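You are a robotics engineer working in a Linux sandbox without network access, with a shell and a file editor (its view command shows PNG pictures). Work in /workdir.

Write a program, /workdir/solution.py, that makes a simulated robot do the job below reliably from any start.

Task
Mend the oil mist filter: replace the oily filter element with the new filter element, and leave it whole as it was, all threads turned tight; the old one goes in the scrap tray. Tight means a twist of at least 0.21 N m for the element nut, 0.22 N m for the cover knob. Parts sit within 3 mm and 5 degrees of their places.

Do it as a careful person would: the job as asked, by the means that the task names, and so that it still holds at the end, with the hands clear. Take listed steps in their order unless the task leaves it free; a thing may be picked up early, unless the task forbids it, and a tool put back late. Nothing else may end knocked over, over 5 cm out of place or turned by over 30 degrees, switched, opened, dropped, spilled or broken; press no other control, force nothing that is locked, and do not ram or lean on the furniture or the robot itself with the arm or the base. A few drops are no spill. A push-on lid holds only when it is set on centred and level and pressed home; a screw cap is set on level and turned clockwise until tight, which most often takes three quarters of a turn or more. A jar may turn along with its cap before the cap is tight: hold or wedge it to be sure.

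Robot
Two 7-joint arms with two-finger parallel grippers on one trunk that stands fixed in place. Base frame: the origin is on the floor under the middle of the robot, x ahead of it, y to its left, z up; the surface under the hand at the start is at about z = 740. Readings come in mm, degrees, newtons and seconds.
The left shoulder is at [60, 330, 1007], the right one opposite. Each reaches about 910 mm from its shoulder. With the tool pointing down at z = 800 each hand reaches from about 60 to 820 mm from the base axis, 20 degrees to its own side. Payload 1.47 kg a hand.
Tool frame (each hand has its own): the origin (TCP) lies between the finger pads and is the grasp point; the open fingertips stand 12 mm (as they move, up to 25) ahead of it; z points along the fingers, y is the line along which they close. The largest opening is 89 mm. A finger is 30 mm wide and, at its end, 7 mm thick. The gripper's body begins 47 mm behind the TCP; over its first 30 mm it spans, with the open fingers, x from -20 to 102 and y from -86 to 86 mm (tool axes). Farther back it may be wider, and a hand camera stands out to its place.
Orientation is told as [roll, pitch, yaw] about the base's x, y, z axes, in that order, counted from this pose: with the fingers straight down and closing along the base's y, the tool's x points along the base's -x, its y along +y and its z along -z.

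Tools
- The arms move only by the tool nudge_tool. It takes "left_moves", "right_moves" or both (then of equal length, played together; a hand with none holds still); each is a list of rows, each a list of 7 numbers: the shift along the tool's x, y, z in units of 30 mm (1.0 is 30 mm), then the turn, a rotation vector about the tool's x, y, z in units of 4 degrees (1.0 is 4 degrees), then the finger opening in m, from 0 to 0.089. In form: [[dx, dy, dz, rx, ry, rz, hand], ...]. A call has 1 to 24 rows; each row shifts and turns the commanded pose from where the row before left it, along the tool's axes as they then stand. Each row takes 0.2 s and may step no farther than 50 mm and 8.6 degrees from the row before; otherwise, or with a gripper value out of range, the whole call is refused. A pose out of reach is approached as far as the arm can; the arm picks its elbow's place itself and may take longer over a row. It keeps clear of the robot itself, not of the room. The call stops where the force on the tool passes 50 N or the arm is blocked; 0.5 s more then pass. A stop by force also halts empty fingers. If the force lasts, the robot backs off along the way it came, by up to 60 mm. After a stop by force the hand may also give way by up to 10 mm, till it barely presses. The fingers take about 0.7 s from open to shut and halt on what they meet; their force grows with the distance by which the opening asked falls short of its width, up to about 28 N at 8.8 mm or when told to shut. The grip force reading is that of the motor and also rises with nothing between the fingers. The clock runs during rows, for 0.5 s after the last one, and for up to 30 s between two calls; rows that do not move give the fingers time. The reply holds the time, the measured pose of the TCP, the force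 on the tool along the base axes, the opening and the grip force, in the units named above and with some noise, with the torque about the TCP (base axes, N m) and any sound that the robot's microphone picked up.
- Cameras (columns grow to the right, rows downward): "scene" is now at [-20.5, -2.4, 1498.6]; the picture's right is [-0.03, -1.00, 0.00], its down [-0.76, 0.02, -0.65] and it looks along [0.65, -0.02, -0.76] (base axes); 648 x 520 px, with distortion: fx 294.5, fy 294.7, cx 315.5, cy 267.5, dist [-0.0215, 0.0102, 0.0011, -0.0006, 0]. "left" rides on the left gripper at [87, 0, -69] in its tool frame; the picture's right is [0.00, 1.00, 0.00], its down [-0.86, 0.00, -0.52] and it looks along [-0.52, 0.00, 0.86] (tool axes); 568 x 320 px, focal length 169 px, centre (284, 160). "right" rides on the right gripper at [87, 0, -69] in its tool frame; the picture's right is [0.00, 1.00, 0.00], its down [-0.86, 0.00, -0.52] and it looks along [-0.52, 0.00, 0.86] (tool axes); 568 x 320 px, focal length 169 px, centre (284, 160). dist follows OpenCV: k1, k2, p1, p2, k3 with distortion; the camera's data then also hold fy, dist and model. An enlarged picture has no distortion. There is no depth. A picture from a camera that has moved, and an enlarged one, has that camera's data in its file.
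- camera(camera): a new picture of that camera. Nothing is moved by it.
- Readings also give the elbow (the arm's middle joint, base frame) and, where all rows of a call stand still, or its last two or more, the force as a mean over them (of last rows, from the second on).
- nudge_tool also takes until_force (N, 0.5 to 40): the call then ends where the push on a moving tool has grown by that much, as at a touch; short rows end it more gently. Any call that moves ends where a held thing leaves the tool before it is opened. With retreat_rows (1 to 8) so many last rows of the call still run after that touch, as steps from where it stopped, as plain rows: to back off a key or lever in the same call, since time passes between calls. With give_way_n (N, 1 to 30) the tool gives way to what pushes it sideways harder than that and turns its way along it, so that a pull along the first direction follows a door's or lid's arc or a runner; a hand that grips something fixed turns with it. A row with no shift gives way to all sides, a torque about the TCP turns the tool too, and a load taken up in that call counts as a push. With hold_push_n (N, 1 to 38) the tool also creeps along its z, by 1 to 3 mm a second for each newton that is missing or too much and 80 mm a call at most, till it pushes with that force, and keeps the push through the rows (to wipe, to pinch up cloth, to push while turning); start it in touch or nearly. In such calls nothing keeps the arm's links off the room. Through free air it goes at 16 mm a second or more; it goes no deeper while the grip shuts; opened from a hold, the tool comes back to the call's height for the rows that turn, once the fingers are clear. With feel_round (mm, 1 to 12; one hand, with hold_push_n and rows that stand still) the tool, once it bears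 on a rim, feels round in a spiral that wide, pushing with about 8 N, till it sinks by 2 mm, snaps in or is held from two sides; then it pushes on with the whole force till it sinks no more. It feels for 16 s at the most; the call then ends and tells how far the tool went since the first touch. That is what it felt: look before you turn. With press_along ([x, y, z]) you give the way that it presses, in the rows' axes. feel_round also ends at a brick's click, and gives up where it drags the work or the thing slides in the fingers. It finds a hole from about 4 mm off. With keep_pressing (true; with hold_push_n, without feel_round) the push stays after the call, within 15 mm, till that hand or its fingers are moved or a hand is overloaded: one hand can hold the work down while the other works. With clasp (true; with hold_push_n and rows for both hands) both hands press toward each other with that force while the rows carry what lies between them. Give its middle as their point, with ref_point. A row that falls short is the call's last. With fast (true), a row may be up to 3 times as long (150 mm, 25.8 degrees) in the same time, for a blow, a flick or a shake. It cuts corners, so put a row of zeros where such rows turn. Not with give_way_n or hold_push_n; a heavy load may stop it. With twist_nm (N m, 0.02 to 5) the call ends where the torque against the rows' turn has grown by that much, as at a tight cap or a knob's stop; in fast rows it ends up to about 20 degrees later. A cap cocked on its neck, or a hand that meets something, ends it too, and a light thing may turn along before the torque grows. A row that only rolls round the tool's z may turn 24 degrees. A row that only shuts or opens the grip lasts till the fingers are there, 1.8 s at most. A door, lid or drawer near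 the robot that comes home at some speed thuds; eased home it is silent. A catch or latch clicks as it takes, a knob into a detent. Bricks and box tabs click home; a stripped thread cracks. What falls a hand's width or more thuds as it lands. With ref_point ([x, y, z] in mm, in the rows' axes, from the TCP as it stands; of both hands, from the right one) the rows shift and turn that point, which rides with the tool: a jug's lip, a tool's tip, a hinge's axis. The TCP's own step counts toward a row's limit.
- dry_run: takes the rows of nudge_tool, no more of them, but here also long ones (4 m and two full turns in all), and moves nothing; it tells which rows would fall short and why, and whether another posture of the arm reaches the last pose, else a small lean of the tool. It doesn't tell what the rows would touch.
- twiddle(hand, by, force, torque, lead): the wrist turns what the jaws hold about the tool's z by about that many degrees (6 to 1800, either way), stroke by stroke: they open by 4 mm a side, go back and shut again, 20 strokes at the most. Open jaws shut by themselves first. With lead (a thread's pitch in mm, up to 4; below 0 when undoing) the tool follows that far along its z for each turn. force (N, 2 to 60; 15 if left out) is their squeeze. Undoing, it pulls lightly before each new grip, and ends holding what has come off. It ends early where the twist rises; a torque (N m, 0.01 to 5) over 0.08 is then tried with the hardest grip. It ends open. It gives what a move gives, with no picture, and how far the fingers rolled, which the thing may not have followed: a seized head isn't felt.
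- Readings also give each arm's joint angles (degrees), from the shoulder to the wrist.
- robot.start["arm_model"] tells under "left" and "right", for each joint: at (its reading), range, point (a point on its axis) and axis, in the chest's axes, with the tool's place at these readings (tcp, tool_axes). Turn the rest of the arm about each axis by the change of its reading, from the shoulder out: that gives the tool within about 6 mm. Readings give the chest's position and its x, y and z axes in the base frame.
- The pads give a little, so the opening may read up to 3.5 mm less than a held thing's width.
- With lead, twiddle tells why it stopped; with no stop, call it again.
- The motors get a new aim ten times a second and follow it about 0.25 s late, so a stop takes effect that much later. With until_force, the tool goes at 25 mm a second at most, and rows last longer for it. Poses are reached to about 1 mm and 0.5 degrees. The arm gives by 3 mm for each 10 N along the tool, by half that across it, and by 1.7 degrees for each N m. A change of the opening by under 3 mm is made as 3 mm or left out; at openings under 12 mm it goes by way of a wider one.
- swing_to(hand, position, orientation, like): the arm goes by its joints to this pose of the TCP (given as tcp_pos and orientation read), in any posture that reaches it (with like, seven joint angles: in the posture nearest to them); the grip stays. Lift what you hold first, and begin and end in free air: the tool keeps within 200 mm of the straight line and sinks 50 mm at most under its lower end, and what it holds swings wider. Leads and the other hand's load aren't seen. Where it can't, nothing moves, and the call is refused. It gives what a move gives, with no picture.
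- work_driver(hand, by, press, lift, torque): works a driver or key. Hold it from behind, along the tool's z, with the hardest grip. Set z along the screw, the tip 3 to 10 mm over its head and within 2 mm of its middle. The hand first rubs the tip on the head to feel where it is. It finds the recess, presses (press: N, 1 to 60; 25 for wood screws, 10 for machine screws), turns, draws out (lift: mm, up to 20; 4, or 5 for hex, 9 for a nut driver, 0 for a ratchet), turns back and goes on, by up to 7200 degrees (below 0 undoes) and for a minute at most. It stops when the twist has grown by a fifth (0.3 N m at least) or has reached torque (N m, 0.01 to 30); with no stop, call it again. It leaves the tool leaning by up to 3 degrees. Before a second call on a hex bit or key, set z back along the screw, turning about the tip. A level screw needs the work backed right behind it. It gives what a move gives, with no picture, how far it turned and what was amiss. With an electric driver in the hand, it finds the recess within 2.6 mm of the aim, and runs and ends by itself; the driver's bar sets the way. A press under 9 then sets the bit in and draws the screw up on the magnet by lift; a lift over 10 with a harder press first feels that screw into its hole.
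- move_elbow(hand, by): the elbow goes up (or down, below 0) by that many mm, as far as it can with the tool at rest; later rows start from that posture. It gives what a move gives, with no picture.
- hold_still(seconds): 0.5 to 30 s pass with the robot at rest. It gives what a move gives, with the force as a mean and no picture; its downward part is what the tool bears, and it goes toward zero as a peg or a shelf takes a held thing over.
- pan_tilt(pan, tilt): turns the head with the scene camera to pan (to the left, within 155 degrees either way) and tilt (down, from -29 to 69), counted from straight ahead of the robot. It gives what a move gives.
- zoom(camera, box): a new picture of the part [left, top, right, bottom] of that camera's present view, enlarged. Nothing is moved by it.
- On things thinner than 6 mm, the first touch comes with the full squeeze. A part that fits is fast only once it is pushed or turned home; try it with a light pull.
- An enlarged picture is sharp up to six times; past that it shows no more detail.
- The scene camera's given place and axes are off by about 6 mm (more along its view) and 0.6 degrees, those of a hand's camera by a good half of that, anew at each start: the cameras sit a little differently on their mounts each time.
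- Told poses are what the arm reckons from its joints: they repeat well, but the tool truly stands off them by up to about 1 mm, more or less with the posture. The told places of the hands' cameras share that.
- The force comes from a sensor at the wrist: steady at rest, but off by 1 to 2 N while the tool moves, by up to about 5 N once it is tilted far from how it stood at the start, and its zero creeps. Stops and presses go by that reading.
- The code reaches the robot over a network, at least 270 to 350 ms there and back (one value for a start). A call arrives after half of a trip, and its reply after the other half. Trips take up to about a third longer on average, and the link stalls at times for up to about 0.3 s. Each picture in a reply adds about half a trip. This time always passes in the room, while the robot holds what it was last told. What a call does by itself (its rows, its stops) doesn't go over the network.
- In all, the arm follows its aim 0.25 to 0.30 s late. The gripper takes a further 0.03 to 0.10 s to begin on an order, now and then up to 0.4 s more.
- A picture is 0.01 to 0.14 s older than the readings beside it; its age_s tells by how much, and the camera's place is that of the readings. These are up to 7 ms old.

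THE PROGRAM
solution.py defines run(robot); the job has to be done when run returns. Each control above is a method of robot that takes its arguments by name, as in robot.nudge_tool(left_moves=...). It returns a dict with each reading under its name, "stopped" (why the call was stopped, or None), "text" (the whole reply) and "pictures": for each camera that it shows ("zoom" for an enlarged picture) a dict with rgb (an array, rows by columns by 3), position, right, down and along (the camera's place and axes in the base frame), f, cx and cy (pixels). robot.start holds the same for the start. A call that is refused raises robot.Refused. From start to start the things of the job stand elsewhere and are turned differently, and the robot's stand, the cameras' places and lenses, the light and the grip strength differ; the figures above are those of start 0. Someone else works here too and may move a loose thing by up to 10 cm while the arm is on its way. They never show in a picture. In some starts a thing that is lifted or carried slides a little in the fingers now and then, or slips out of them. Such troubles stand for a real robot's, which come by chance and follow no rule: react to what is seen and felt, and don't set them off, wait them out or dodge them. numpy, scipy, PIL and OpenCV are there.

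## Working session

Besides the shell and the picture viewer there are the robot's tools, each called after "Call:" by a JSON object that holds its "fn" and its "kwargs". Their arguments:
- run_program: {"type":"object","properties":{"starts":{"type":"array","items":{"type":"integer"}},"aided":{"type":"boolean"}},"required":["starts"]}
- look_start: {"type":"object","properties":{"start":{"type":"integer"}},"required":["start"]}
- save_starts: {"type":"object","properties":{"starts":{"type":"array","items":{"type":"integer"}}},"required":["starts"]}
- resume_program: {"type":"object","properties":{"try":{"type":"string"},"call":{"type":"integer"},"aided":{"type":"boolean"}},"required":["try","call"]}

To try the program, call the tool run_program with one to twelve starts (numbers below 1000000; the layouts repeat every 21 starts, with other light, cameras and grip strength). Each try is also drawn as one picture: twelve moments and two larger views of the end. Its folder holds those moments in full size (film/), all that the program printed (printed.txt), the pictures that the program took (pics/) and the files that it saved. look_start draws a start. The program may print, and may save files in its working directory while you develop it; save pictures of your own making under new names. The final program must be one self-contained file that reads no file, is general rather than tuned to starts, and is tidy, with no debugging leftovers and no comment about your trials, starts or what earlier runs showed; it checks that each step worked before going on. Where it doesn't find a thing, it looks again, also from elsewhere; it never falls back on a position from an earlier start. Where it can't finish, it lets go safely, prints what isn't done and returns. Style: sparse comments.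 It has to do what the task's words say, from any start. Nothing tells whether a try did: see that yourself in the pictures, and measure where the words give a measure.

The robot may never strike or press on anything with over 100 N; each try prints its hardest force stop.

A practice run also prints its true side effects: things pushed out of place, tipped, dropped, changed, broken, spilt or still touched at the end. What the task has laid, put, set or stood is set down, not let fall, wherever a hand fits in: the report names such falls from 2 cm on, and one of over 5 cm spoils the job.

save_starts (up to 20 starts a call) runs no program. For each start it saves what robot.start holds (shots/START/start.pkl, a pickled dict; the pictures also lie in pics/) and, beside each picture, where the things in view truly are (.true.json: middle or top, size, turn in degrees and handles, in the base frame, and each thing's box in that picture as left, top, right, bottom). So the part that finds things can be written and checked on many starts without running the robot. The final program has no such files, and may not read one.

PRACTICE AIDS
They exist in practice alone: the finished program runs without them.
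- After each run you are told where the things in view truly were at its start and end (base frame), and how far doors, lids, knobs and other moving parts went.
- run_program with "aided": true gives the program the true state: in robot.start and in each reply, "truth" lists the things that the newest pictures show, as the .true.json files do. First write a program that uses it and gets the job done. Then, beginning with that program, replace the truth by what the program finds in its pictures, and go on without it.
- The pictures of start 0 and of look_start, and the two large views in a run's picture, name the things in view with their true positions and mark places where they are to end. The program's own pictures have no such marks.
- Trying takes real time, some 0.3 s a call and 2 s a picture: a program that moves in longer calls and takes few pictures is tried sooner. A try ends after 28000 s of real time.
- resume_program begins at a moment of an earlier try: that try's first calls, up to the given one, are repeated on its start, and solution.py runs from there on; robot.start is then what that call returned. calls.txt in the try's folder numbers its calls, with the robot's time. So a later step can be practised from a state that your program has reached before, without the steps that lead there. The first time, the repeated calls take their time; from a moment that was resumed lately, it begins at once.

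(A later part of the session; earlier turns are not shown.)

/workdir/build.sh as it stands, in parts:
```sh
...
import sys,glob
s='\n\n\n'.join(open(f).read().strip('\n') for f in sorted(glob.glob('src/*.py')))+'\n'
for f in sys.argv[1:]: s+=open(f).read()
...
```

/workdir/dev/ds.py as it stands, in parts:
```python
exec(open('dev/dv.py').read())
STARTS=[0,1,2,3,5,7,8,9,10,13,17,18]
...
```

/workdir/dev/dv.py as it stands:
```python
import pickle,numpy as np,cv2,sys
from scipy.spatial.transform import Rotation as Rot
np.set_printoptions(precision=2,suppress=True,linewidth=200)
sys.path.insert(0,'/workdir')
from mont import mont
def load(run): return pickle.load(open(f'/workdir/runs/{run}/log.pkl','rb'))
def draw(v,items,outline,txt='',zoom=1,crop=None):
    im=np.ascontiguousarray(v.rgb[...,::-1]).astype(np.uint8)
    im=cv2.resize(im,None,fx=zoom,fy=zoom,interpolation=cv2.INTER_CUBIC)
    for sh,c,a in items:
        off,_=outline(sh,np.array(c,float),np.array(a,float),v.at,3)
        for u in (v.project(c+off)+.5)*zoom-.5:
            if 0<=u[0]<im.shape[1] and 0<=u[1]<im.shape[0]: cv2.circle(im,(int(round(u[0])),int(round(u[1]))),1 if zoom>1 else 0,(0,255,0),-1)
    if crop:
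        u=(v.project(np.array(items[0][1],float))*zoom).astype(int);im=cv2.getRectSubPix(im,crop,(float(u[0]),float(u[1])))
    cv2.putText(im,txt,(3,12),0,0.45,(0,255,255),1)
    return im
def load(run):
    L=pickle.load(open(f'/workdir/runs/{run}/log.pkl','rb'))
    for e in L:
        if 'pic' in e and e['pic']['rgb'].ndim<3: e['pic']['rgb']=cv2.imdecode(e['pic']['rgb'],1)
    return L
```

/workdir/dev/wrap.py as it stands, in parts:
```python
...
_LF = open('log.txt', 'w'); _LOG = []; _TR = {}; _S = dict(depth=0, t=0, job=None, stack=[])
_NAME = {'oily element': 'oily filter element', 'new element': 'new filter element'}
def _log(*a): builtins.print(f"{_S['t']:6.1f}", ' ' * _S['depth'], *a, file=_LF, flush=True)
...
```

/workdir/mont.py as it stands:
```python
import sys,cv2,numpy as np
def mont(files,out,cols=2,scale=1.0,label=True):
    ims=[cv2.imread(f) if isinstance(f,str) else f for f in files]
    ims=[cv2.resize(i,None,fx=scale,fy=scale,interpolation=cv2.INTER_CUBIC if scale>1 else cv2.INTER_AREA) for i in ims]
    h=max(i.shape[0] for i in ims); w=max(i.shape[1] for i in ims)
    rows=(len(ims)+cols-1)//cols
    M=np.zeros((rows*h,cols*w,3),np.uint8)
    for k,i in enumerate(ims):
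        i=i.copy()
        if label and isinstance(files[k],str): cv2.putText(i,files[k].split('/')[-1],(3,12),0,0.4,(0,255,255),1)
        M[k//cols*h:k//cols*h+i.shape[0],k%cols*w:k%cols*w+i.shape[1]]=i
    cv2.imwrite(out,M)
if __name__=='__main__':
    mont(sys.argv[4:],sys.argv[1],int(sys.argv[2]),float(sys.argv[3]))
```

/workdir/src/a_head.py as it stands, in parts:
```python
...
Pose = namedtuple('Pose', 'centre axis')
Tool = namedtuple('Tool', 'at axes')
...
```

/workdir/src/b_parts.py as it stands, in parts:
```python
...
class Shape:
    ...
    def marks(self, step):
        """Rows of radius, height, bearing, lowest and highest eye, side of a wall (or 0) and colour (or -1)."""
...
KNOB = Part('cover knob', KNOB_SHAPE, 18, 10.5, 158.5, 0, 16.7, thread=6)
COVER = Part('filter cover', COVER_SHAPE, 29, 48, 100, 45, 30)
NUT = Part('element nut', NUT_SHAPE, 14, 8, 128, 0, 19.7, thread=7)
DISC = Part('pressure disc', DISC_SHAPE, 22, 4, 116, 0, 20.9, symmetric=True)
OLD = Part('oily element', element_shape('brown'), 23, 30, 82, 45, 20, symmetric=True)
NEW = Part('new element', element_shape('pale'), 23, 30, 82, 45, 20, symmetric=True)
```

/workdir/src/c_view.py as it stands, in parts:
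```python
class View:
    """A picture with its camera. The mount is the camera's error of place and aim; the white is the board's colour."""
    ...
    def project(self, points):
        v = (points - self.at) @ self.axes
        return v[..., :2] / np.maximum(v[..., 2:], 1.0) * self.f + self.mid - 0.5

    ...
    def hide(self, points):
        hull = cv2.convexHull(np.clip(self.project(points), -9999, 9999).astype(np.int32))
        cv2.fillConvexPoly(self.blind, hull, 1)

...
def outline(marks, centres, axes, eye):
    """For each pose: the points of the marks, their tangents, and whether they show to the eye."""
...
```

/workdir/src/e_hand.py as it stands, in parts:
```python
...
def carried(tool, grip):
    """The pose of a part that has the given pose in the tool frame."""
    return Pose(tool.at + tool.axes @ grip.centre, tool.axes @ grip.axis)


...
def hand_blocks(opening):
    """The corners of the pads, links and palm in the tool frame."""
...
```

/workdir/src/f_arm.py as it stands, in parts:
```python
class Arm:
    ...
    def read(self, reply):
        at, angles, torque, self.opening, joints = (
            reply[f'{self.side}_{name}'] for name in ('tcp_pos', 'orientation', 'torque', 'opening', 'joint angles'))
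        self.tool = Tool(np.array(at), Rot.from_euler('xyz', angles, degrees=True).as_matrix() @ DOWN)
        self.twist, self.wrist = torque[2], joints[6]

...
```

```bash
cd /workdir && wc -l src/* && for s in 0 2 5; do echo == $s; grep -E "^ *[0-9.]+ {1,4}(>|PRINT)" runs/010_start$s/log.txt | awk '{printf "%s %s %s %s| ", $1,$3,$4,$5} END {print ""}' | sed 's/T\[[0-9. ]*//g; s/P\[[0-9. ]*//g'; done
```

```text
   65 src/a_head.py
   90 src/b_parts.py
  171 src/c_view.py
  163 src/d_find.py
   78 src/e_hand.py
  187 src/f_arm.py
  133 src/g_bench.py
  497 src/h_job.py
 1384 total
== 0
0.0 survey  | 22.1 calibrate_camera  | 38.7 achieve . cover| 38.7 find cover knob| 38.7 confirm cover knob| 40.4 take_off cover knob| 40.4 reach_round G(| 147.7 lift  | 150.8 park  | 150.8 put_down [..] [..]| 172.1 find cover knob| 172.1 confirm cover knob| 174.1 achieve . filter| 174.1 find filter cover| 174.1 confirm filter cover| 177.4 take_off filter cover| 177.4 pick filter cover| 199.9 park  | 199.9 put_down [..] [..]| 219.7 find filter cover| 219.7 confirm filter cover| 221.7 achieve . element| 221.7 find element nut| 221.7 confirm element nut| 225.3 take_off element nut| 225.3 reach_round G(| 337.1 lift  | 341.2 park  | 341.2 put_down [..] [..]| 362.9 find element nut| 362.9 confirm element nut| 364.8 achieve . pressure| 364.8 find pressure disc| 364.8 confirm pressure disc| 367.8 take_off pressure disc| 367.8 pick pressure disc| 387.7 park  | 387.7 put_down [..] [..]| 406.3 find pressure disc| 406.3 confirm pressure disc| 408.2 achieve . oily| 408.2 find oily element| 408.2 confirm oily element| 412.4 pick oily element| 412.4 reach_round G(| 426.9 lift  | 434.2 locate_tray  | 437.1 put_down [..] [..]| 455.0 find oily element| 455.0 confirm oily element| 456.8 locate_tray  | 459.7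 achieve . new| 459.7 find new element| 459.7 confirm new element| 465.2 pick new element| 465.2 reach_round G(-18.2| 474.8 lift  | 477.9 put_on_rod new element| 477.9 locate_filter  | 484.8 insert | 523.7 find new element| 523.7 confirm new element| 525.2 achieve . pressure| 525.2 find pressure disc| 525.2 confirm pressure disc| 531.0 pick pressure disc| 531.0 reach_round G(| 546.0 lift  | 551.3 put_on_rod pressure disc| 551.3 locate_filter  | 556.9 insert | 580.2 find pressure disc| 580.2 confirm pressure disc| 582.7 achieve . element| 582.7 find element nut| 582.7 confirm element nut| 589.0 pick element nut| 589.0 reach_round G(| 601.6 lift  | 606.6 put_on_rod element nut| 606.6 locate_filter  | 614.5 insert | 633.7 catch_thread  | 650.0 find element nut| 650.0 confirm element nut| 654.7 tighten element nut| 654.7 reach_round G(| 745.1 nip_up element nut| 786.3 find element nut| 786.3 confirm element nut| 788.1 achieve . filter| 788.1 find filter cover| 788.1 confirm filter cover| 792.1 pick filter cover| 792.1 reach_round G(| 806.1 lift  | 809.2 put_on_rod filter cover| 809.2 locate_filter  | 815.1 insert | 846.9 find filter cover| 846.9 confirm filter cover| 849.2 achieve . cover| 849.2 find cover knob| 849.2 confirm cover knob| 854.6 pick cover knob| 854.6 reach_round G(| 869.1 lift  | 872.8 put_on_rod cover knob| 872.8 locate_filter  | 881.6 lift  | 885.3 park  | 885.3 put_down [..] [..]| 905.4 find cover knob| 905.4 confirm cover knob| 907.5 pick cover knob| 907.5 reach_round G(| 918.3 lift  | 922.1 put_on_rod cover knob| 922.1 locate_filter  | 930.7 insert | 945.6 catch_thread  | 961.2 find cover knob| 961.2 confirm cover knob| 965.9 tighten cover knob| 965.9 reach_round G(| 1059.2 nip_up cover knob| 1077.5 find cover knob| 1077.5 confirm cover knob| 1079.8 The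 filter is| 
== 2
0.0 survey  | 24.4 calibrate_camera  | 42.0 achieve . cover| 42.0 find cover knob| 42.0 confirm cover knob| 43.9 take_off cover knob| 43.9 reach_round G(| 157.1 lift  | 160.4 park  | 160.4 put_down [..] [..]| 181.6 find cover knob| 181.6 confirm cover knob| 183.7 achieve . filter| 183.7 find filter cover| 183.7 confirm filter cover| 187.1 take_off filter cover| 187.1 pick filter cover| 212.1 park  | 212.1 put_down [..] [..]| 231.9 find filter cover| 231.9 confirm filter cover| 234.4 achieve . element| 234.4 find element nut| 234.4 confirm element nut| 238.6 take_off element nut| 238.6 reach_round G(| 362.4 lift  | 366.8 park  | 366.8 put_down [..] [..]| 388.0 find element nut| 388.0 confirm element nut| 390.1 achieve . pressure| 390.1 find pressure disc| 390.1 confirm pressure disc| 394.2 take_off pressure disc| 394.2 pick pressure disc| 415.1 park  | 415.1 put_down [..] [..]| 434.9 find pressure disc| 434.9 confirm pressure disc| 437.0 achieve . oily| 437.0 find oily element| 437.0 confirm oily element| 441.4 pick oily element| 441.4 reach_round G(| 459.7 lift  | 467.4 locate_tray  | 470.4 put_down [..] [..]| 489.5 find oily element| 489.5 confirm oily element| 491.5 locate_tray  | 494.5 achieve . new| 494.5 find new element| 494.5 confirm new element| 500.3 pick new element| 500.3 reach_round G(-29.| 515.1 lift  | 518.5 put_on_rod new element| 518.5 locate_filter  | 525.9 insert | 711.9 lift  | 719.0 park  | 719.0 put_down [..] [..]| 739.4 find new element| 739.4 confirm new element| 741.5 pick new element| 741.5 reach_round G(| 756.4 lift  | 759.8 put_on_rod new element| 759.8 locate_filter  | 767.2 insert | 796.9 find new element| 796.9 confirm new element| 798.5 achieve . pressure| 798.5 find pressure disc| 798.5 confirm pressure disc| 806.8 search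 pressure disc| 821.9 pick pressure disc| 821.9 reach_round G(| 842.4 lift  | 845.6 put_on_rod pressure disc| 845.6 locate_filter  | 852.1 insert | 868.7 find pressure disc| 868.7 confirm pressure disc| 870.5 achieve . element| 870.5 find element nut| 870.5 confirm element nut| 877.9 pick element nut| 877.9 reach_round G(| 889.4 lift  | 892.8 put_on_rod element nut| 892.8 locate_filter  | 901.6 insert | 917.0 catch_thread  | 933.7 find element nut| 933.7 confirm element nut| 938.5 tighten element nut| 938.5 reach_round G(| 1038.1 nip_up element nut| 1083.9 find element nut| 1083.9 confirm element nut| 1086.6 achieve . filter| 1086.6 find filter cover| 1086.6 confirm filter cover| 1091.2 pick filter cover| 1091.2 reach_round G(| 1103.5 lift  | 1106.8 put_on_rod filter cover| 1106.8 locate_filter  | 1113.2 insert | 1209.0 find filter cover| 1209.0 confirm filter cover| 1211.6 achieve . cover| 1211.6 find cover knob| 1211.6 confirm cover knob| 1218.6 pick cover knob| 1218.6 reach_round G(| 1229.1 lift  | 1232.4 put_on_rod cover knob| 1232.4 locate_filter  | 1241.0 lift  | 1245.0 park  | 1245.0 put_down [..] [..]| 1266.6 find cover knob| 1266.6 confirm cover knob| 1269.2 pick cover knob| 1269.2 reach_round G(| 1283.8 lift  | 1287.1 put_on_rod cover knob| 1287.1 locate_filter  | 1295.4 insert | 1312.7 catch_thread  | 1329.1 find cover knob| 1329.1 confirm cover knob| 1333.9 tighten cover knob| 1333.9 reach_round G(| 1430.9 nip_up cover knob| 1448.8 find cover knob| 1448.8 confirm cover knob| 1450.8 The filter is| 
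== 5
0.0 survey  | 23.0 calibrate_camera  | 39.2 achieve . cover| 39.2 find cover knob| 39.2 confirm cover knob| 41.1 take_off cover knob| 41.1 reach_round G(| 157.8 lift  | 161.1 park  | 161.1 put_down [..] [..]| 182.9 find cover knob| 182.9 confirm cover knob| 185.0 achieve . filter| 185.0 find filter cover| 185.0 confirm filter cover| 188.5 take_off filter cover| 188.5 pick filter cover| 210.4 park  | 210.4 put_down [..] [..]| 230.3 find filter cover| 230.3 confirm filter cover| 232.3 achieve . element| 232.3 find element nut| 232.3 confirm element nut| 236.2 take_off element nut| 236.2 reach_round G(| 351.0 lift  | 355.3 park  | 355.3 put_down [..] [..]| 377.9 find element nut| 377.9 confirm element nut| 380.5 achieve . pressure| 380.5 find pressure disc| 380.5 confirm pressure disc| 383.8 take_off pressure disc| 383.8 pick pressure disc| 400.0 park  | 400.0 put_down [..] [..]| 419.6 find pressure disc| 419.6 confirm pressure disc| 421.7 achieve . oily| 421.7 find oily element| 421.7 confirm oily element| 425.7 pick oily element| 425.7 reach_round G(| 443.8 lift  | 451.4 locate_tray  | 454.3 put_down [..] [..]| 472.9 find oily element| 472.9 confirm oily element| 475.0 locate_tray  | 478.2 achieve . new| 478.2 find new element| 478.2 confirm new element| 482.1 pick new element| 482.1 reach_round G(| 497.5 lift  | 503.8 put_on_rod new element| 503.8 locate_filter  | 509.6 insert | 628.1 find new element| 628.1 confirm new element| 629.7 achieve . pressure| 629.7 find pressure disc| 629.7 confirm pressure disc| 633.8 pick pressure disc| 633.8 reach_round G(| 652.5 lift  | 658.0 put_on_rod pressure disc| 658.0 locate_filter  | 663.9 insert | 685.2 find pressure disc| 685.2 confirm pressure disc| 687.1 achieve . element| 687.1 find element nut| 687.1 confirm element nut|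 693.6 pick element nut| 693.6 reach_round G(| 707.0 lift  | 711.1 put_on_rod element nut| 711.1 locate_filter  | 719.2 insert | 739.4 catch_thread  | 756.9 find element nut| 756.9 confirm element nut| 761.7 tighten element nut| 761.7 reach_round G(| 853.5 nip_up element nut| 897.5 find element nut| 897.5 confirm element nut| 901.7 achieve . filter| 901.7 find filter cover| 901.7 confirm filter cover| 906.1 pick filter cover| 906.1 reach_round G(| 919.5 lift  | 922.9 put_on_rod filter cover| 922.9 locate_filter  | 929.1 insert | 1058.9 lift  | 1063.4 park  | 1063.4 put_down [..] [..]| 1082.9 find filter cover| 1082.9 confirm filter cover| 1085.3 pick filter cover| 1085.3 reach_round G(| 1095.7 lift  | 1099.0 put_on_rod filter cover| 1099.0 locate_filter  | 1105.4 insert | 1254.4 lift  | 1258.9 park  | 1258.9 put_down [..] [..]| 1278.2 find filter cover| 1278.2 confirm filter cover| 1280.8 pick filter cover| 1280.8 reach_round G(| 1295.6 lift  | 1298.9 put_on_rod filter cover| 1298.9 locate_filter  | 1305.0 insert | 1441.9 lift  | 1446.5 park  | 1446.5 put_down [..] [..]| 1465.6 find filter cover| 1465.6 confirm filter cover| 1467.8 pick filter cover| 1467.8 reach_round G(| 1479.6 lift  | 1483.0 put_on_rod filter cover| 1483.0 locate_filter  | 1489.1 insert | 1518.0 find filter cover| 1518.0 confirm filter cover| 1520.6 achieve . cover| 1520.6 find cover knob| 1520.6 confirm cover knob| 1526.6 pick cover knob| 1526.6 reach_round G(| 1539.2 lift  | 1543.1 put_on_rod cover knob| 1543.1 locate_filter  | 1552.2 insert | 1563.6 catch_thread  | 1580.2 find cover knob| 1580.2 confirm cover knob| 1585.1 tighten cover knob| 1585.1 reach_round G(| 1686.8 nip_up cover knob| 1712.2 find cover knob| 1712.2 confirm cover knob| 1714.1 The filter is| 
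```

```bash
cd /workdir && head -120 runs/010_start0/log.txt | cut -c1-190
```

```text
   0.0  > survey 
   0.9    #1 n1 [377.3, -103.6, 1110.5] [-0.1, 0.0, 0.1] f [-0.  0.  0.] tq 0.0 op 88.8 q7 -141.4
   3.6    #2 n9 [250.0, -448.3, 1098.6] [0.2, -0.1, 0.1] f [ 0.4  0.2 -0.1] tq 0.01 op 88.8 q7 -160.3
   6.9    #3 n0 [519.9, 131.9, 1069.6] [0.0, 35.0, 156.6] f [ 0.2 -0.2  0.2] tq 0.0 op 88.8 q7 -20.0
   8.4    #4 n3 [520.3, 132.1, 1070.1] [0.0, 35.0, 156.6] f [ 0.3  0.  -0.1] tq -0.01 op 88.8 q7 -20.0
   8.4     pic 0
  10.1    #6 n2 [520.3, 132.1, 1070.1] [0.0, 35.0, 156.6] f [ 0.3  0.  -0.1] tq 0.0 op 88.8 q7 -20.0
  10.1     pic 1
  10.1   = resting_poses . new element [..] 1 -> (P[686. -14. 780.] a[-0. -0. -1.]) TRUE [687.0, -18.0, 780.0] yaw30.0 tilt0 @10.1
  22.1    #12 n8 [420.1, 350.4, 1050.5] [0.2, 24.9, -176.6] f [ 0.1 -0.1 -0.2] tq 0.01 op 88.8 q7 -16.9
  22.1     pic 2
  22.1   > calibrate_camera 
  24.8     #14 n6 [503.5, 204.2, 1038.6] [0.2, 25.1, 164.3] f [0.3 0.  0.3] tq 0.01 op 88.8 q7 -16.7
  24.8      pic 3
  27.6     #16 n3 [590.2, 179.8, 965.7] [0.0, -0.1, 164.1] f [ 0.   0.1 -0.1] tq 0.0 op 88.8 q7 10.6
  28.8     #17 n2 [590.2, 179.7, 965.7] [0.0, -0.1, 164.1] f [-0.1  0.1 -0. ] tq 0.01 op 88.8 q7 10.6
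  28.8      pic 4
  32.1     #19 n6 [590.4, 179.9, 966.1] [-0.2, 0.0, 44.3] f [-0.2  0.1  0. ] tq 0.01 op 88.8 q7 -101.6
  32.1      pic 5
  35.7     #21 n11 [590.2, 180.1, 965.5] [-0.2, -0.1, -75.8] f [ 0.2  0.  -0.1] tq -0.01 op 88.8 q7 125.4
  35.7      pic 6
  35.7     score 0.62 P[590.1 179.9 908. ] a[0. 0. 1.]
  35.7     score 0.36 P[590.1 179.9 908. ] a[0. 0. 1.]
  35.7     score 0.65 P[590.1 179.9 908. ] a[0. 0. 1.]
  35.7     score 0.64 P[590.1 179.9 908. ] a[0. 0. 1.]
  35.7    = calibrate (. . . .) [590. 180. 750.] -> ([590.07 179.89 749.53] [-0.87  0.73 -2.57  0.05  0.49  0.15] 0.36)
  38.7     #23 n5 [590.4, 180.8, 965.7] [-0.2, -0.3, 163.8] f [ 0.1  0.1 -0.2] tq 0.01 op 88.8 q7 9.5
  38.7  > achieve . cover knob
  38.7   > find cover knob
  38.7    > confirm cover knob P[590.1 179.9 908. ] a[0. 0. 1.]
  38.7     > locate_filter 
  40.4       #24 n4 [516.5, 201.3, 951.0] [-0.2, -0.2, 164.1] f [ 0.  -0.1  0. ] tq 0.0 op 88.8 q7 1.7
  40.4        pic 7
  40.4      score 0.44 P[589.7 180.  749.5] a[ 0. -0.  1.]
  40.4     < locate_filter -> . [589.69 180.   749.53] TRUE [590.0, 180.0, 828.0]
  40.4     score 0.62 P[589.7 180.  908. ] a[0. 0. 1.]
  40.4    < confirm -> P[589.7 180.  908. ] a[0. 0. 1.] TRUE [590.0, 180.0, 908.0] yaw-90.0 tilt0 @40.4
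  40.4   < find -> P[589.7 180.  908. ] a[0. 0. 1.] TRUE [590.0, 180.0, 908.0] yaw-90.0 tilt0 @40.4
  40.4   > take_off cover knob P[589.7 180.  908. ] a[0. 0. 1.]
  40.4    > reach_round G(T[589.7 180.  924.7] b-16 t0 [-0.  -0.  16.7] p0 gap52)
  42.9      #26 n4 [590.0, 179.8, 961.3] [-0.2, -0.3, 164.1] f [-0.3  0.1  0.1] tq 0.01 op 52.1 q7 10.6
  45.7       #27 n10 [589.6, 180.0, 924.7] [-0.2, -0.3, 164.1] f [0.2 0.1 0. ] tq 0.01 op 52.1 q7 11.7
  45.7     = feel 924.73 -> False at [589.6 180.  924.7] f[0.2 0.1 0. ]
  47.1       #28 n3 [589.6, 179.9, 924.6] [-0.2, -0.3, 164.1] f [ 0.   0.1 -0. ] tq 0.0 op 52.1 q7 11.7
  47.1     = settle T[589.7 180.  924.7] b-16 t0 -> None at [589.6 179.9 924.6] f[ 0.   0.1 -0. ]
  48.4     #29 n1 [589.6, 179.9, 924.6] [-0.2, -0.3, 164.1] f [0. 0. 0.] tq 0.0 op 45.9 q7 11.7
  50.6     #30 n7 [589.8, 179.3, 924.5] [-0.2, 0.1, 2.2] f [ 0.1 -0.6 -0.2] tq 0.01 op 45.9 q7 -136.6
  52.4     #31 n1 [589.8, 179.7, 924.6] [-0.3, 0.1, 2.4] f [ 0. -0.  0.] tq -0.02 op 35.9 q7 -136.5
  56.3     #32 n15 [589.8, 179.9, 925.3] [-0.2, 0.1, -57.6] f [ 0.4 -0.6  0.5] tq 0.04 op 35.9 q7 143.7
  57.9      #33 n4 [589.8, 179.9, 925.3] [-0.2, 0.1, -57.7] f [ 3.2 -1.5 -6.3] tq 0.01 op 35.9 q7 143.6
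  58.9      #34 n1 [589.8, 179.9, 925.3] [-0.2, 0.1, -57.7] f [ 0.2 -0.6 -0.2] tq 0.03 op 35.9 q7 143.6
  58.9    = comes_free  -> False
  60.2     #35 n1 [589.8, 179.9, 925.4] [-0.2, 0.1, -57.7] f [ 0.1 -0.2 -0. ] tq 0.01 op 45.9 q7 143.6
  63.6     #36 n13 [589.6, 179.7, 925.5] [-0.2, 0.0, 8.8] f [0. 0. 0.] tq 0.01 op 45.9 q7 -130.9
  65.4     #37 n1 [589.8, 179.7, 925.7] [-0.1, 0.1, 9.0] f [-0.1  0.1  0. ] tq 0.02 op 35.9 q7 -130.7
  69.3     #38 n15 [589.9, 179.8, 926.4] [-0.1, 0.1, -50.9] f [ 0.4 -0.1  0.6] tq 0.0 op 35.9 q7 150.2
  70.9      #39 n4 [589.9, 179.8, 926.4] [-0.1, 0.1, -50.9] f [ 3.2 -1.1 -5.9] tq 0.03 op 35.9 q7 150.2
  71.9      #40 n1 [589.9, 179.8, 926.4] [-0.1, 0.1, -50.9] f [0.2 0.1 0. ] tq 0.03 op 35.9 q7 150.2
  71.9    = comes_free  -> False
  73.2     #41 n1 [589.9, 179.8, 926.5] [-0.1, 0.1, -50.9] f [-0.1  0.  -0.1] tq 0.02 op 45.6 q7 150.2
  76.8     #42 n13 [590.0, 179.5, 925.9] [-0.2, 0.0, 8.6] f [0.1 0.  0.1] tq 0.01 op 45.6 q7 -131.8
  78.0     #43 n1 [590.2, 179.9, 925.9] [-0.2, 0.0, 8.8] f [-0.   0.1  0.1] tq -0.01 op 35.6 q7 -131.7
  81.8     #44 n15 [590.1, 179.4, 926.6] [-0.2, 0.0, -51.0] f [ 0.3 -0.3  0. ] tq 0.04 op 35.6 q7 149.8
  83.5      #45 n4 [590.1, 179.5, 926.6] [-0.3, 0.1, -51.1] f [ 3.4 -1.2 -6.5] tq -0.02 op 35.6 q7 149.7
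  84.7      #46 n1 [590.0, 179.5, 926.6] [-0.2, 0.1, -51.2] f [ 0.1  0.  -0.1] tq -0.02 op 35.6 q7 149.7
  84.7    = comes_free  -> False
  85.9     #47 n1 [590.1, 179.4, 926.6] [-0.2, 0.1, -51.1] f [ 0.  -0.1 -0.2] tq 0.0 op 45.6 q7 149.8
  89.5     #48 n13 [590.3, 179.2, 927.1] [-0.2, -0.1, 9.2] f [ 0.2 -0.1 -0.2] tq 0.01 op 45.6 q7 -131.0
  90.8     #49 n1 [589.4, 180.0, 927.0] [-0.2, -0.1, 9.3] f [-0.1 -0.1 -0.1] tq 0.02 op 35.6 q7 -130.9
  94.7     #50 n15 [589.5, 180.1, 927.9] [-0.1, 0.1, -50.6] f [ 0.5 -0.3  0.2] tq 0.05 op 35.1 q7 149.6
  96.3      #51 n4 [589.5, 180.0, 928.0] [-0.1, 0.1, -50.7] f [ 3.3 -1.3 -6.4] tq 0.05 op 35.1 q7 149.6
  97.4      #52 n1 [589.5, 180.0, 927.9] [-0.1, 0.1, -50.7] f [ 0.  -0.3 -0.1] tq 0.03 op 35.1 q7 149.6
  97.4    = comes_free  -> False
  98.6     #53 n1 [589.5, 180.0, 928.0] [-0.1, 0.1, -50.7] f [ 0.2  0.  -0.2] tq 0.01 op 45.6 q7 149.6
 102.0     #54 n13 [589.6, 179.6, 927.6] [-0.2, -0.2, 9.0] f [ 0.4 -0.1 -0.1] tq 0.01 op 45.6 q7 -131.9
 103.3     #55 n1 [589.9, 179.9, 927.8] [-0.1, -0.1, 9.3] f [-0.   0.2  0.2] tq 0.01 op 35.9 q7 -131.6
 107.2     #56 n15 [590.1, 180.0, 928.7] [-0.1, 0.0, -50.5] f [ 0.6 -0.1  0.5] tq 0.05 op 35.9 q7 149.9
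 108.8      #57 n4 [590.1, 180.0, 928.7] [-0.1, 0.0, -50.6] f [ 3.4 -1.1 -6.3] tq 0.04 op 35.9 q7 149.8
 109.9      #58 n1 [590.1, 180.0, 928.7] [-0.1, 0.0, -50.6] f [-0.1  0.  -0.1] tq 0.03 op 35.9 q7 149.8
 109.9    = comes_free  -> False
 111.1     #59 n1 [590.1, 179.9, 928.8] [-0.1, 0.0, -50.6] f [ 0.1 -0.  -0.2] tq 0.01 op 45.6 q7 149.8
 114.7     #60 n13 [590.2, 179.9, 928.7] [-0.1, -0.1, 9.7] f [ 0.4 -0.1  0.1] tq 0.01 op 45.6 q7 -131.3
 116.0     #61 n1 [590.5, 179.9, 928.4] [-0.1, -0.1, 9.8] f [ 0.2 -0.1 -0.1] tq 0.0 op 35.6 q7 -131.2
 119.8     #62 n15 [590.2, 179.5, 929.4] [-0.1, 0.0, -50.0] f [ 0.8 -1.   0.5] tq 0.04 op 35.6 q7 150.0
 121.5      #63 n4 [590.2, 179.5, 929.4] [-0.2, 0.0, -50.2] f [ 3.6 -1.6 -6.3] tq 0.0 op 35.6 q7 149.8
 122.5      #64 n1 [590.2, 179.5, 929.3] [-0.1, 0.0, -50.2] f [ 0.4 -0.5  0.2] tq -0.02 op 35.6 q7 149.8
 122.5    = comes_free  -> False
 123.8     #65 n1 [590.2, 179.5, 929.4] [-0.1, 0.0, -50.2] f [ 0.2 -0.  -0.1] tq 0.0 op 45.6 q7 149.8
 127.4     #66 n13 [590.0, 179.9, 929.8] [-0.1, -0.2, 9.8] f [ 0.   0.2 -0.1] tq 0.01 op 45.6 q7 -131.5
 129.2     #67 n1 [590.0, 179.8, 929.8] [-0.1, -0.2, 9.9] f [-0.   0.1 -0. ] tq 0.02 op 35.1 q7 -131.4
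 133.1     #68 n15 [590.0, 179.8, 930.6] [0.0, -0.1, -49.7] f [-0.2  0.   3. ] tq -0.02 op 35.1 q7 150.5
 134.7      #69 n4 [590.0, 179.8, 930.6] [0.0, -0.1, -49.8] f [ 2.8 -1.2 -3.7] tq 0.02 op 35.1 q7 150.4
 135.8      #70 n1 [590.0, 179.8, 930.6] [0.0, -0.1, -50.0] f [ 0.3 -0.4  0.3] tq 0.03 op 35.1 q7 150.3
 135.8    = comes_free  -> False
 137.1     #71 n1 [589.9, 179.8, 930.5] [0.0, -0.1, -50.0] f [ 0.1 -0.   0.1] tq 0.0 op 45.6 q7 150.2
 140.5     #72 n13 [590.1, 179.9, 929.9] [-0.2, 0.0, 9.6] f [-0.3  0.2  0.1] tq 0.01 op 45.6 q7 -132.1
 142.2     #73 n1 [590.1, 180.0, 929.8] [-0.2, 0.0, 9.8] f [ 0.   0.  -0.1] tq 0.01 op 35.9 q7 -131.9
 146.1     #74 n15 [589.8, 180.1, 930.9] [-0.2, 0.1, -50.1] f [ 0.3 -0.3 -0.1] tq -0.01 op 35.9 q7 150.4
 147.7      #75 n4 [589.8, 180.0, 935.0] [-0.2, 0.1, -50.2] f [-0.   0.2 -0.4] tq 0.0 op 35.9 q7 150.3
 147.7    = comes_free  -> True
 147.7    > lift 
 149.4       #76 n4 [589.6, 180.2, 943.3] [-0.2, 0.1, -50.2] f [ 0.   0.  -0.4] tq 0.0 op 35.9 q7 150.1
 149.4     = feel 943.40 -> False at [589.6 180.2 943.3] f[ 0.   0.  -0.4]
 150.8       #77 n3 [590.3, 180.1, 953.8] [-0.2, 0.1, -50.2] f [ 0.   0.  -0.6] tq 0.0 op 35.9 q7 149.9
 150.8     = feel 954.20 -> False at [590.3 180.1 953.8] f[ 0.   0.  -0.6]
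 150.8   > park 
 150.8    > put_down [..] [..]
 150.8     = choose_place [..] [..] -> ([580.  40. 750.] -29.15)
 157.5      #79 n23 [581.8, 39.9, 876.9] [0.0, 0.0, 151.3] f [ 0.2 -0.1 -0.5] tq 0.0 op 35.9 q7 16.8
 161.2       #80 n14 [580.9, 40.4, 809.0] [0.0, -0.1, 151.3] f [ 0.2 -0.1 -0.3] tq 0.01 op 35.9 q7 19.0
 161.2     = feel 810.22 -> False at [580.9  40.4 809. ] f[ 0.2 -0.1 -0.3]
 161.2        pic 8
 161.2      score 0.44 P[581.   40.3 792.7] a[ 0. -0.  1.]
 161.2     = measure_grip  -> None grip[-0.04  0.   16.5 ] p0.1 world P[581.   40.3 792.7] a[ 0. -0.  1.] TRUE [581.0, 40.0, 794.0] yaw-8.0 tilt0 @161.2
 163.8      #82 n3 [581.0, 40.0, 809.4] [0.0, 0.0, 151.3] f [ 0.1 -0.1 -0.3] tq 0.01 op 35.9 q7 19.0
 165.8       #83 n6 [581.2, 39.7, 784.4] [0.0, 0.0, 151.3] f [ 0.1  0.1 -0.4] tq 0.01 op 35.9 q7 19.8
 165.8     = feel 785.00 -> False at [581.2  39.7 784.4] f[ 0.1  0.1 -0.4]
 168.0       #84 n12 [581.5, 39.5, 776.2] [0.0, 0.0, 151.3] f [0.1 0.1 0.4] tq 0.0 op 35.9 q7 20.8 stopped in row 6 (left hand): the force on the tool changed by as much as was asked; the co
 169.3       #85 n8 [581.6, 39.5, 776.2] [0.0, 0.0, 151.3] f [ 0.1 -0.1  0.4] tq 0.01 op 35.9 q7 20.7 stopped in row 2 (left hand): the force on the tool changed by as much as was asked; the
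 169.3     = feel 757.00 -> True at [581.6  39.5 776.2] f[ 0.1 -0.1  0.4]
```

```bash
cd /workdir && cat > dev/lg.sh <<'E'
#!/bin/bash
# lg.sh run from to [v]: log lines in a time window; v keeps the call lines
awk -v a=$2 -v b=$3 '$1>=a && $1<=b' /workdir/runs/$1/log.txt | { [ "$4" = v ] && cat || grep -v -E ' #[0-9]+ n| pic [0-9]'; } | sed -E 's/ +/ /g; s/\[ /[/g; s/ \]/]/g; s/ a\[-?0\. -?0\. 1\.\]//g; s/stopped in row ([0-9]+) \(left hand\): the/STOP\1/; s/force on the tool changed.*/uf/; s/-> None//' | cut -c1-${W:-170}
E
chmod +x dev/lg.sh; grep -h "measure_grip" runs/010_start*/log.txt | sed -E 's/ +/ /g' | cut -c1-170; dev/lg.sh 010_start2 518 600 | head -50
```

```text
 161.2 = measure_grip -> None grip[-0.04 0. 16.5 ] p0.1 world P[581. 40.3 792.7] a[ 0. -0. 1.] TRUE [581.0, 40.0, 794.0] yaw-8.0 tilt0 @161.2
 207.7 = measure_grip -> None grip[-23.69 0. 29.57] p36.8 world P[623.8 319.4 811.4] a[-0.14 0.01 0.99] TRUE [620.0, 319.0, 820.0] yaw-75.0 tilt0 @207.7
 351.4 = measure_grip -> None grip[-2.05 0. 20.04] p2.8 world P[497.8 300.6 822.4] a[ 0.04 -0.03 1. ] TRUE [499.0, 300.0, 824.0] yaw-137.0 tilt0 @351.4
 394.2 = measure_grip -> None grip[-0.81 0. 21.93] p-0.8 world P[540.2 400. 820.7] a[-0.01 -0. 1. ] TRUE [541.0, 400.0, 822.0] yaw-66.0 tilt0 @394.2
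 443.2 = measure_grip -> None grip[-16.58 0. 13.36] p49.8 world P[533.3 -87.1 836.2] a[ 0.07 -0.06 1. ] TRUE [535.0, -88.0, 838.0] yaw-116.0 tilt0 @443.2
 484.8 = measure_grip -> None grip[-13.01 0. 15.71] p40.9 world P[592.1 179.2 955.6] a[-0.07 0.02 1. ] TRUE [590.0, 180.0, 956.0] yaw42.0 tilt0 @484.8
 556.9 = measure_grip -> None grip[-0.93 0. 21.86] p-0.7 world P[589.6 180.8 930. ] a[-0.01 0. 1. ] TRUE [590.0, 181.0, 931.0] yaw-90.0 tilt0 @556.9
 614.5 = measure_grip -> None grip[-0.86 0. 21.04] p0.6 world P[589.9 179.6 933.7] a[-0.01 0.01 1. ] TRUE [590.0, 180.0, 935.0] yaw21.0 tilt0 @614.5
 815.1 = measure_grip -> None grip[-24.85 0. 30.94] p41.3 world P[594.3 178.4 965.3] a[-0.06 0.02 1. ] TRUE [590.0, 180.0, 975.0] yaw-90.0 tilt0 @815.1
 881.6 = measure_grip -> None grip[-3.32 0. 20.98] p15.7 world P[590.5 178.1 932.7] a[-0.15 0.22 0.96] TRUE [588.0, 181.0, 937.0] yaw145.0 tilt0 @881.6
 894.7 = measure_grip -> None grip[-3.54 0. 21.16] p15.4 world P[598.7 320.8 792.8] a[-0.01 0. 1. ] TRUE [601.0, 321.0, 798.0] yaw21.0 tilt16 @894.7
 930.7 = measure_grip -> None grip[-0.4 0. 17.29] p-0.4 world P[588.8 180.9 937.2] a[ 0. -0. 1.] TRUE [589.0, 181.0, 938.0] yaw145.0 tilt1 @930.7
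 170.9 = measure_grip -> None grip[-0.1 0. 17.08] p-0.4 world P[579.1 259.4 780.5] a[-0.01 -0. 1. ] TRUE [579.0, 260.0, 781.0] yaw17.0 tilt0 @170.9
 220.3 = measure_grip -> None grip[-21.01 0. 28.27] p40.5 world P[564.1 -2.4 815.5] a[-0.06 0.04 1. ] TRUE [560.0, 0.0, 821.0] yaw-104.0 tilt0 @220.3
 377.3 = measure_grip -> None grip[-0.22 0. 18.88] p0.2 world P[658.8 320.2 779.2] a[ 0. -0. 1.] TRUE [659.0, 320.0, 780.0] yaw58.0 tilt0 @377.3
 424.1 = measure_grip -> None grip[-0.87 0. 21.74] p-0.9 world P[560.7 360.5 773.8] a[-0.02 -0. 1. ] TRUE [561.0, 361.0, 775.0] yaw-67.0 tilt0 @424.1
 476.9 = measure_grip -> None grip[-14.1 0. 14.98] p45.3 world P[ 583.3 -138.5 836.6] a[ 0. -0. 1.] TRUE [583.0, -138.0, 837.0] yaw-113.0 tilt0 @476.9
 525.9 = measure_grip -> None grip[-16.36 0. 14.42] p49.6 world P[638.9 130.6 954.5] a[ 0.08 -0.02 1. ] TRUE [640.0, 130.0, 956.0] yaw84.0 tilt0 @525.9
 728.4 = measure_grip -> None grip[-19.38 0. 13.07] p46.0 world P[638.5 439.5 798.5] a[-0.06 -0.01 1. ] TRUE [640.0, 440.0, 801.0] yaw112.0 tilt9 @728.4
 767.2 = measure_grip -> None grip[-16.58 0. 18.41] p38.8 world P[641.5 129.1 951.6] a[-0.1 0.04 0.99] TRUE [640.0, 130.0, 952.0] yaw81.0 tilt3 @767.2
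 852.1 = measure_grip -> None grip[ 0.35 0. 22.88] p-1.2 world P[639.6 130.5 928.7] a[-0.02 0.01 1. ] TRUE [640.0, 130.0, 930.0] yaw-93.0 tilt0 @852.1
 901.6 = measure_grip -> None grip[-2.2 0. 22.93] p3.6 world P[641.1 129.6 932.4] a[-0.03 0.06 1. ] TRUE [640.0, 131.0, 935.0] yaw179.0 tilt2 @901.6
1113.2 = measure_grip -> None grip[-24.24 0. 31.28] p40.5 world P[644.7 127.9 965.1] a[-0.07 0.03 1. ] TRUE [640.0, 130.0, 975.0] yaw-90.0 tilt0 @1113.2
1241.0 = measure_grip -> None grip[-3.32 0. 20.43] p19.8 world P[640.2 128.2 934.4] a[-0.18 0.29 0.94] TRUE [639.0, 131.0, 938.0] yaw146.0 tilt1 @1241.0
1255.6 = measure_grip -> None grip[-4.37 0. 21.69] p15.5 world P[579.4 260.6 779.8] a[-0.07 0.01 1. ] TRUE [581.0, 260.0, 785.0] yaw18.0 tilt19 @1255.6
1295.4 = measure_grip -> None grip[-0.5 0. 17.29] p-0.4 world P[639.7 132. 936.5] a[ 0. -0. 1.] TRUE [639.0, 132.0, 938.0] yaw146.0 tilt1 @1295.4
 171.6 = measure_grip -> None grip[-0.96 0. 17.22] p-0.1 world P[579.6 41.1 792.5] a[-0. -0. 1.] TRUE [580.0, 40.0, 793.0] yaw-9.0 tilt0 @171.6
 218.8 = measure_grip -> None grip[-24.81 0. 25.6 ] p41.2 world P[640.5 319.6 815.3] a[-0.06 0. 1. ] TRUE [641.0, 320.0, 821.0] yaw-75.0 tilt0 @218.8
 365.8 = measure_grip -> None grip[-0.2 0. 18.85] p0.2 world P[498.9 300.7 824.1] a[-0. -0. 1.] TRUE [499.0, 300.0, 824.0] yaw-113.0 tilt0 @365.8
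 406.3 = measure_grip -> None grip[-0.68 0. 22.36] p-0.5 world P[578.9 400. 829. ] a[-0.01 0. 1. ] TRUE [580.0, 400.0, 830.0] yaw-66.0 tilt0 @406.3
 460.7 = measure_grip -> None grip[-17.13 0. 13.76] p49.8 world P[532.2 -87.2 836.5] a[ 0.07 -0.05 1. ] TRUE [534.0, -89.0, 838.0] yaw-115.0 tilt0 @460.7
 509.6 = measure_grip -> None grip[-16.17 0. 13.81] p49.3 world P[586.7 181.6 956.2] a[ 0.07 -0.02 1. ] TRUE [589.0, 181.0, 958.0] yaw-124.0 tilt0 @509.6
 663.9 = measure_grip -> None grip[-1.68 0. 22.27] p-0.2 world P[586.8 182.2 930.8] a[-0.01 0. 1. ] TRUE [588.0, 182.0, 932.0] yaw-90.0 tilt0 @663.9
 719.2 = measure_grip -> None grip[-1.37 0. 21.07] p3.1 world P[589.3 180. 934.2] a[-0.03 0.05 1. ] TRUE [588.0, 181.0, 936.0] yaw15.0 tilt1 @719.2
 929.1 = measure_grip -> None grip[-16.89 0. 23.82] p37.2 world P[593.3 179.2 976.7] a[-0.14 0.04 0.99] TRUE [588.0, 181.0, 976.0] yaw-89.0 tilt0 @929.1
1071.6 = measure_grip -> None grip[-24.09 0. 27.42] p36.7 world P[636.9 320.6 811.1] a[-0.01 -0. 1. ] TRUE [635.0, 321.0, 818.0] yaw-75.0 tilt6 @1071.6
1105.4 = measure_grip -> None grip[-17.09 0. 24.09] p37.2 world P[592.5 178.9 975.7] a[-0.13 0.04 0.99] TRUE [587.0, 180.0, 975.0] yaw-89.0 tilt1 @1105.4
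1266.8 = measure_grip -> None grip[-24.28 0. 27.89] p36.7 world P[637. 320.5 810.7] a[-0.01 -0. 1. ] TRUE [635.0, 320.0, 818.0] yaw-75.0 tilt7 @1266.8
1305.0 = measure_grip -> None grip[-17.63 0. 24.83] p37.1 world P[592.7 179.3 975.9] a[-0.13 0.04 0.99] TRUE [588.0, 181.0, 975.0] yaw-89.0 tilt0 @1305.0
1454.5 = measure_grip -> None grip[-22.54 0. 25.96] p36.7 world P[637.6 320.4 814. ] a[-0.01 0. 1. ] TRUE [636.0, 320.0, 818.0] yaw-75.0 tilt7 @1454.5
1489.1 = measure_grip -> None grip[-22.12 0. 22.39] p45.4 world P[587.4 180.3 973.1] a[ 0.01 -0. 1. ] TRUE [588.0, 180.0, 975.0] yaw-89.0 tilt0 @1489.1
1552.2 = measure_grip -> None grip[-0.33 0. 17.11] p0.0 world P[587.8 181.4 936.9] a[0. 0. 1.] TRUE [588.0, 182.0, 938.0] yaw144.0 tilt1 @1552.2
 518.5 = feel 820.00 -> False at [765.5 -28.7 819.6] f[-0.4 0.2 -1.8]
 518.5 > put_on_rod new element
 518.5 > locate_filter 
 522.9 score 0.50 P[640.5 129.8 749.4]
 522.9 < locate_filter -> . [640.5 129.77 749.4] TRUE [640.0, 130.0, 828.0]
 525.9 score 0.44 P[638.9 130.6 954.5] a[0.08 -0.02 1.]
 525.9 = measure_grip  grip[-16.36 0. 14.42] p49.6 world P[638.9 130.6 954.5] a[0.08 -0.02 1.] TRUE [640.0, 130.0, 956.0] yaw84.0 tilt0 @525.9
 525.9 > insert T[640.1 129.9 853.2] b-19 t50 15
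 530.3 = settle T[640.1 129.9 978.8] b-19 t50  at [640.2 130. 978.4] f[-0.4 0.3 -2.]
 537.8 = feel 868.20 -> False at [641.5 129.2 867.2] f[-0.3 0.4 -2.]
 540.8 = settle T[640.1 129.9 868.2] b-19 t50  at [640.2 130.1 868.1] f[-0.7 0.6 -2.]
 544.3 = feel 843.20 -> True at [640.3 130.3 865.2] f[-0.6 0.5 -1.5]
 551.7 = settle T[641.3 129.9 869.2] b-19 t50  at [641.2 129.7 869.3] f[-0.6 0.3 -2.2]
 552.9 = feel 868.20 -> False at [641.4 129.8 868.1] f[-0.5 0.3 -2.2]
 554.4 = settle T[641.3 129.9 868.2] b-19 t50  at [641.3 129.8 868.1] f[-0.6 0.3 -2.2]
 557.8 = feel 843.20 -> True at [641.5 129.7 865.4] f[-0.9 0.4 -1.2]
 562.0 = settle T[640.7 130.9 869.4] b-19 t50  at [640.8 131.2 869.] f[-0.5 0.3 -1.9]
 563.1 = feel 868.20 -> False at [640.7 131.1 868.2] f[-0.6 0.1 -1.9]
 564.6 = settle T[640.7 130.9 868.2] b-19 t50  at [640.7 131.2 868.2] f[-0.5 0.1 -2.]
 568.1 = feel 843.20 -> True at [640.6 131. 865.] f[-0.8 0.5 -1.2]
 570.8 = settle T[639.5 130.9 869.] b-19 t50  at [639.7 130.9 869.1] f[-0.6 0.2 -2.]
 571.9 = feel 868.20 -> False at [638.8 130.8 867.9] f[-0.4 0.1 -2.]
 578.2 = settle T[639.5 130.9 868.2] b-19 t50  at [639.5 130.9 868.2] f[-0.5 0.3 -2.]
 581.6 = feel 843.20 -> True at [638.8 131.3 863.7] f[-0.7 0.5 -2.]
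 584.3 = settle T[638.9 129.9 867.7] b-19 t50  at [639. 130. 867.9] f[-0.5 0.3 -2.1]
 585.9 = settle T[638.9 129.9 867.7] b-19 t50  at [639. 130.1 867.9] f[-0.5 0.3 -2.1]
 589.1 = feel 843.20 -> True at [638.3 130.3 863.3] f[-0.4 0.3 -1.9]
 596.5 = settle T[639.5 128.9 867.3] b-19 t50  at [639.2 128.5 868.3] f[-0.5 0.3 -2.1]
```

```bash
cd /workdir && cat > dev/rv.py <<'E'
import glob
exec(open('dev/dv.py').read())
for f in sorted(glob.glob('src/*.py')): exec(open(f).read())
PARTS={p.name:p for p in(KNOB,COVER,NUT,DISC,OLD,NEW)}
TN={'oily element':'oily filter element','new element':'new filter element'}
def truth(e,name):
    for o in e['truth'] or []:
        if o['name']==TN.get(name,name):return o
def mk(e):
    v=View(e['pic'],e['mount'],e['white'])
    for b in hand_blocks(e['open']): v.hide(e['p']+b@e['R'].T)
    return v
def show(v,items=(),txt='',crop=None,zoom=1,at=None,blind=False):
    im=np.ascontiguousarray(v.rgb[...,::-1]).astype(np.uint8)
    if blind: im[v.blind>0]//=2;im[v.blind>0,2]+=60
    im=cv2.resize(im,None,fx=zoom,fy=zoom,interpolation=cv2.INTER_CUBIC)
    for (shape,pose),col in zip(items,[(0,255,0),(0,0,255),(255,255,0)]):
        m=shape.marks(3.);p,t,s=outline(m,np.array(pose[0],float)[None],np.array(pose[1],float)[None],v.at)
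        for u in (v.project(p[0][s[0]&(m[6]<0)])+.5)*zoom-.5:
            if 0<=u[0]<im.shape[1] and 0<=u[1]<im.shape[0]: cv2.circle(im,(int(round(u[0])),int(round(u[1]))),1,col,-1)
    if crop:
        u=v.project(np.array(items[0][1][0] if at is None else at,float))*zoom;u=np.clip(u,np.array(crop)/2,np.array(im.shape[1::-1])-np.array(crop)/2);im=cv2.getRectSubPix(im,crop,(float(int(u[0])),float(int(u[1]))))
    cv2.putText(im,txt,(3,14),0,0.5,(0,255,255),1);return im
E
cat > /tmp/v.py <<'E'
exec(open('dev/rv.py').read())
ims=[]
for s in(0,5):
    n=0
    for k,e in enumerate(load(f'010_start{s}')):
        if e['tag'].endswith('measure_grip') and ('put_on_rod' in e['tag'] or n<2) and len(ims)<(8 if s==0 else 15):
            n+=1;P=PARTS[e['held']];ims.append(show(mk(e),[(P.shape,carried(Tool(e['p'],e['R']),Pose(*e['grip'])))],f"{s} {e['t']} {e['held']}",(380,320)))
mont(ims,'pics/a.png',5)
E
python3 /tmp/v.py
```

```text
(no output)
```

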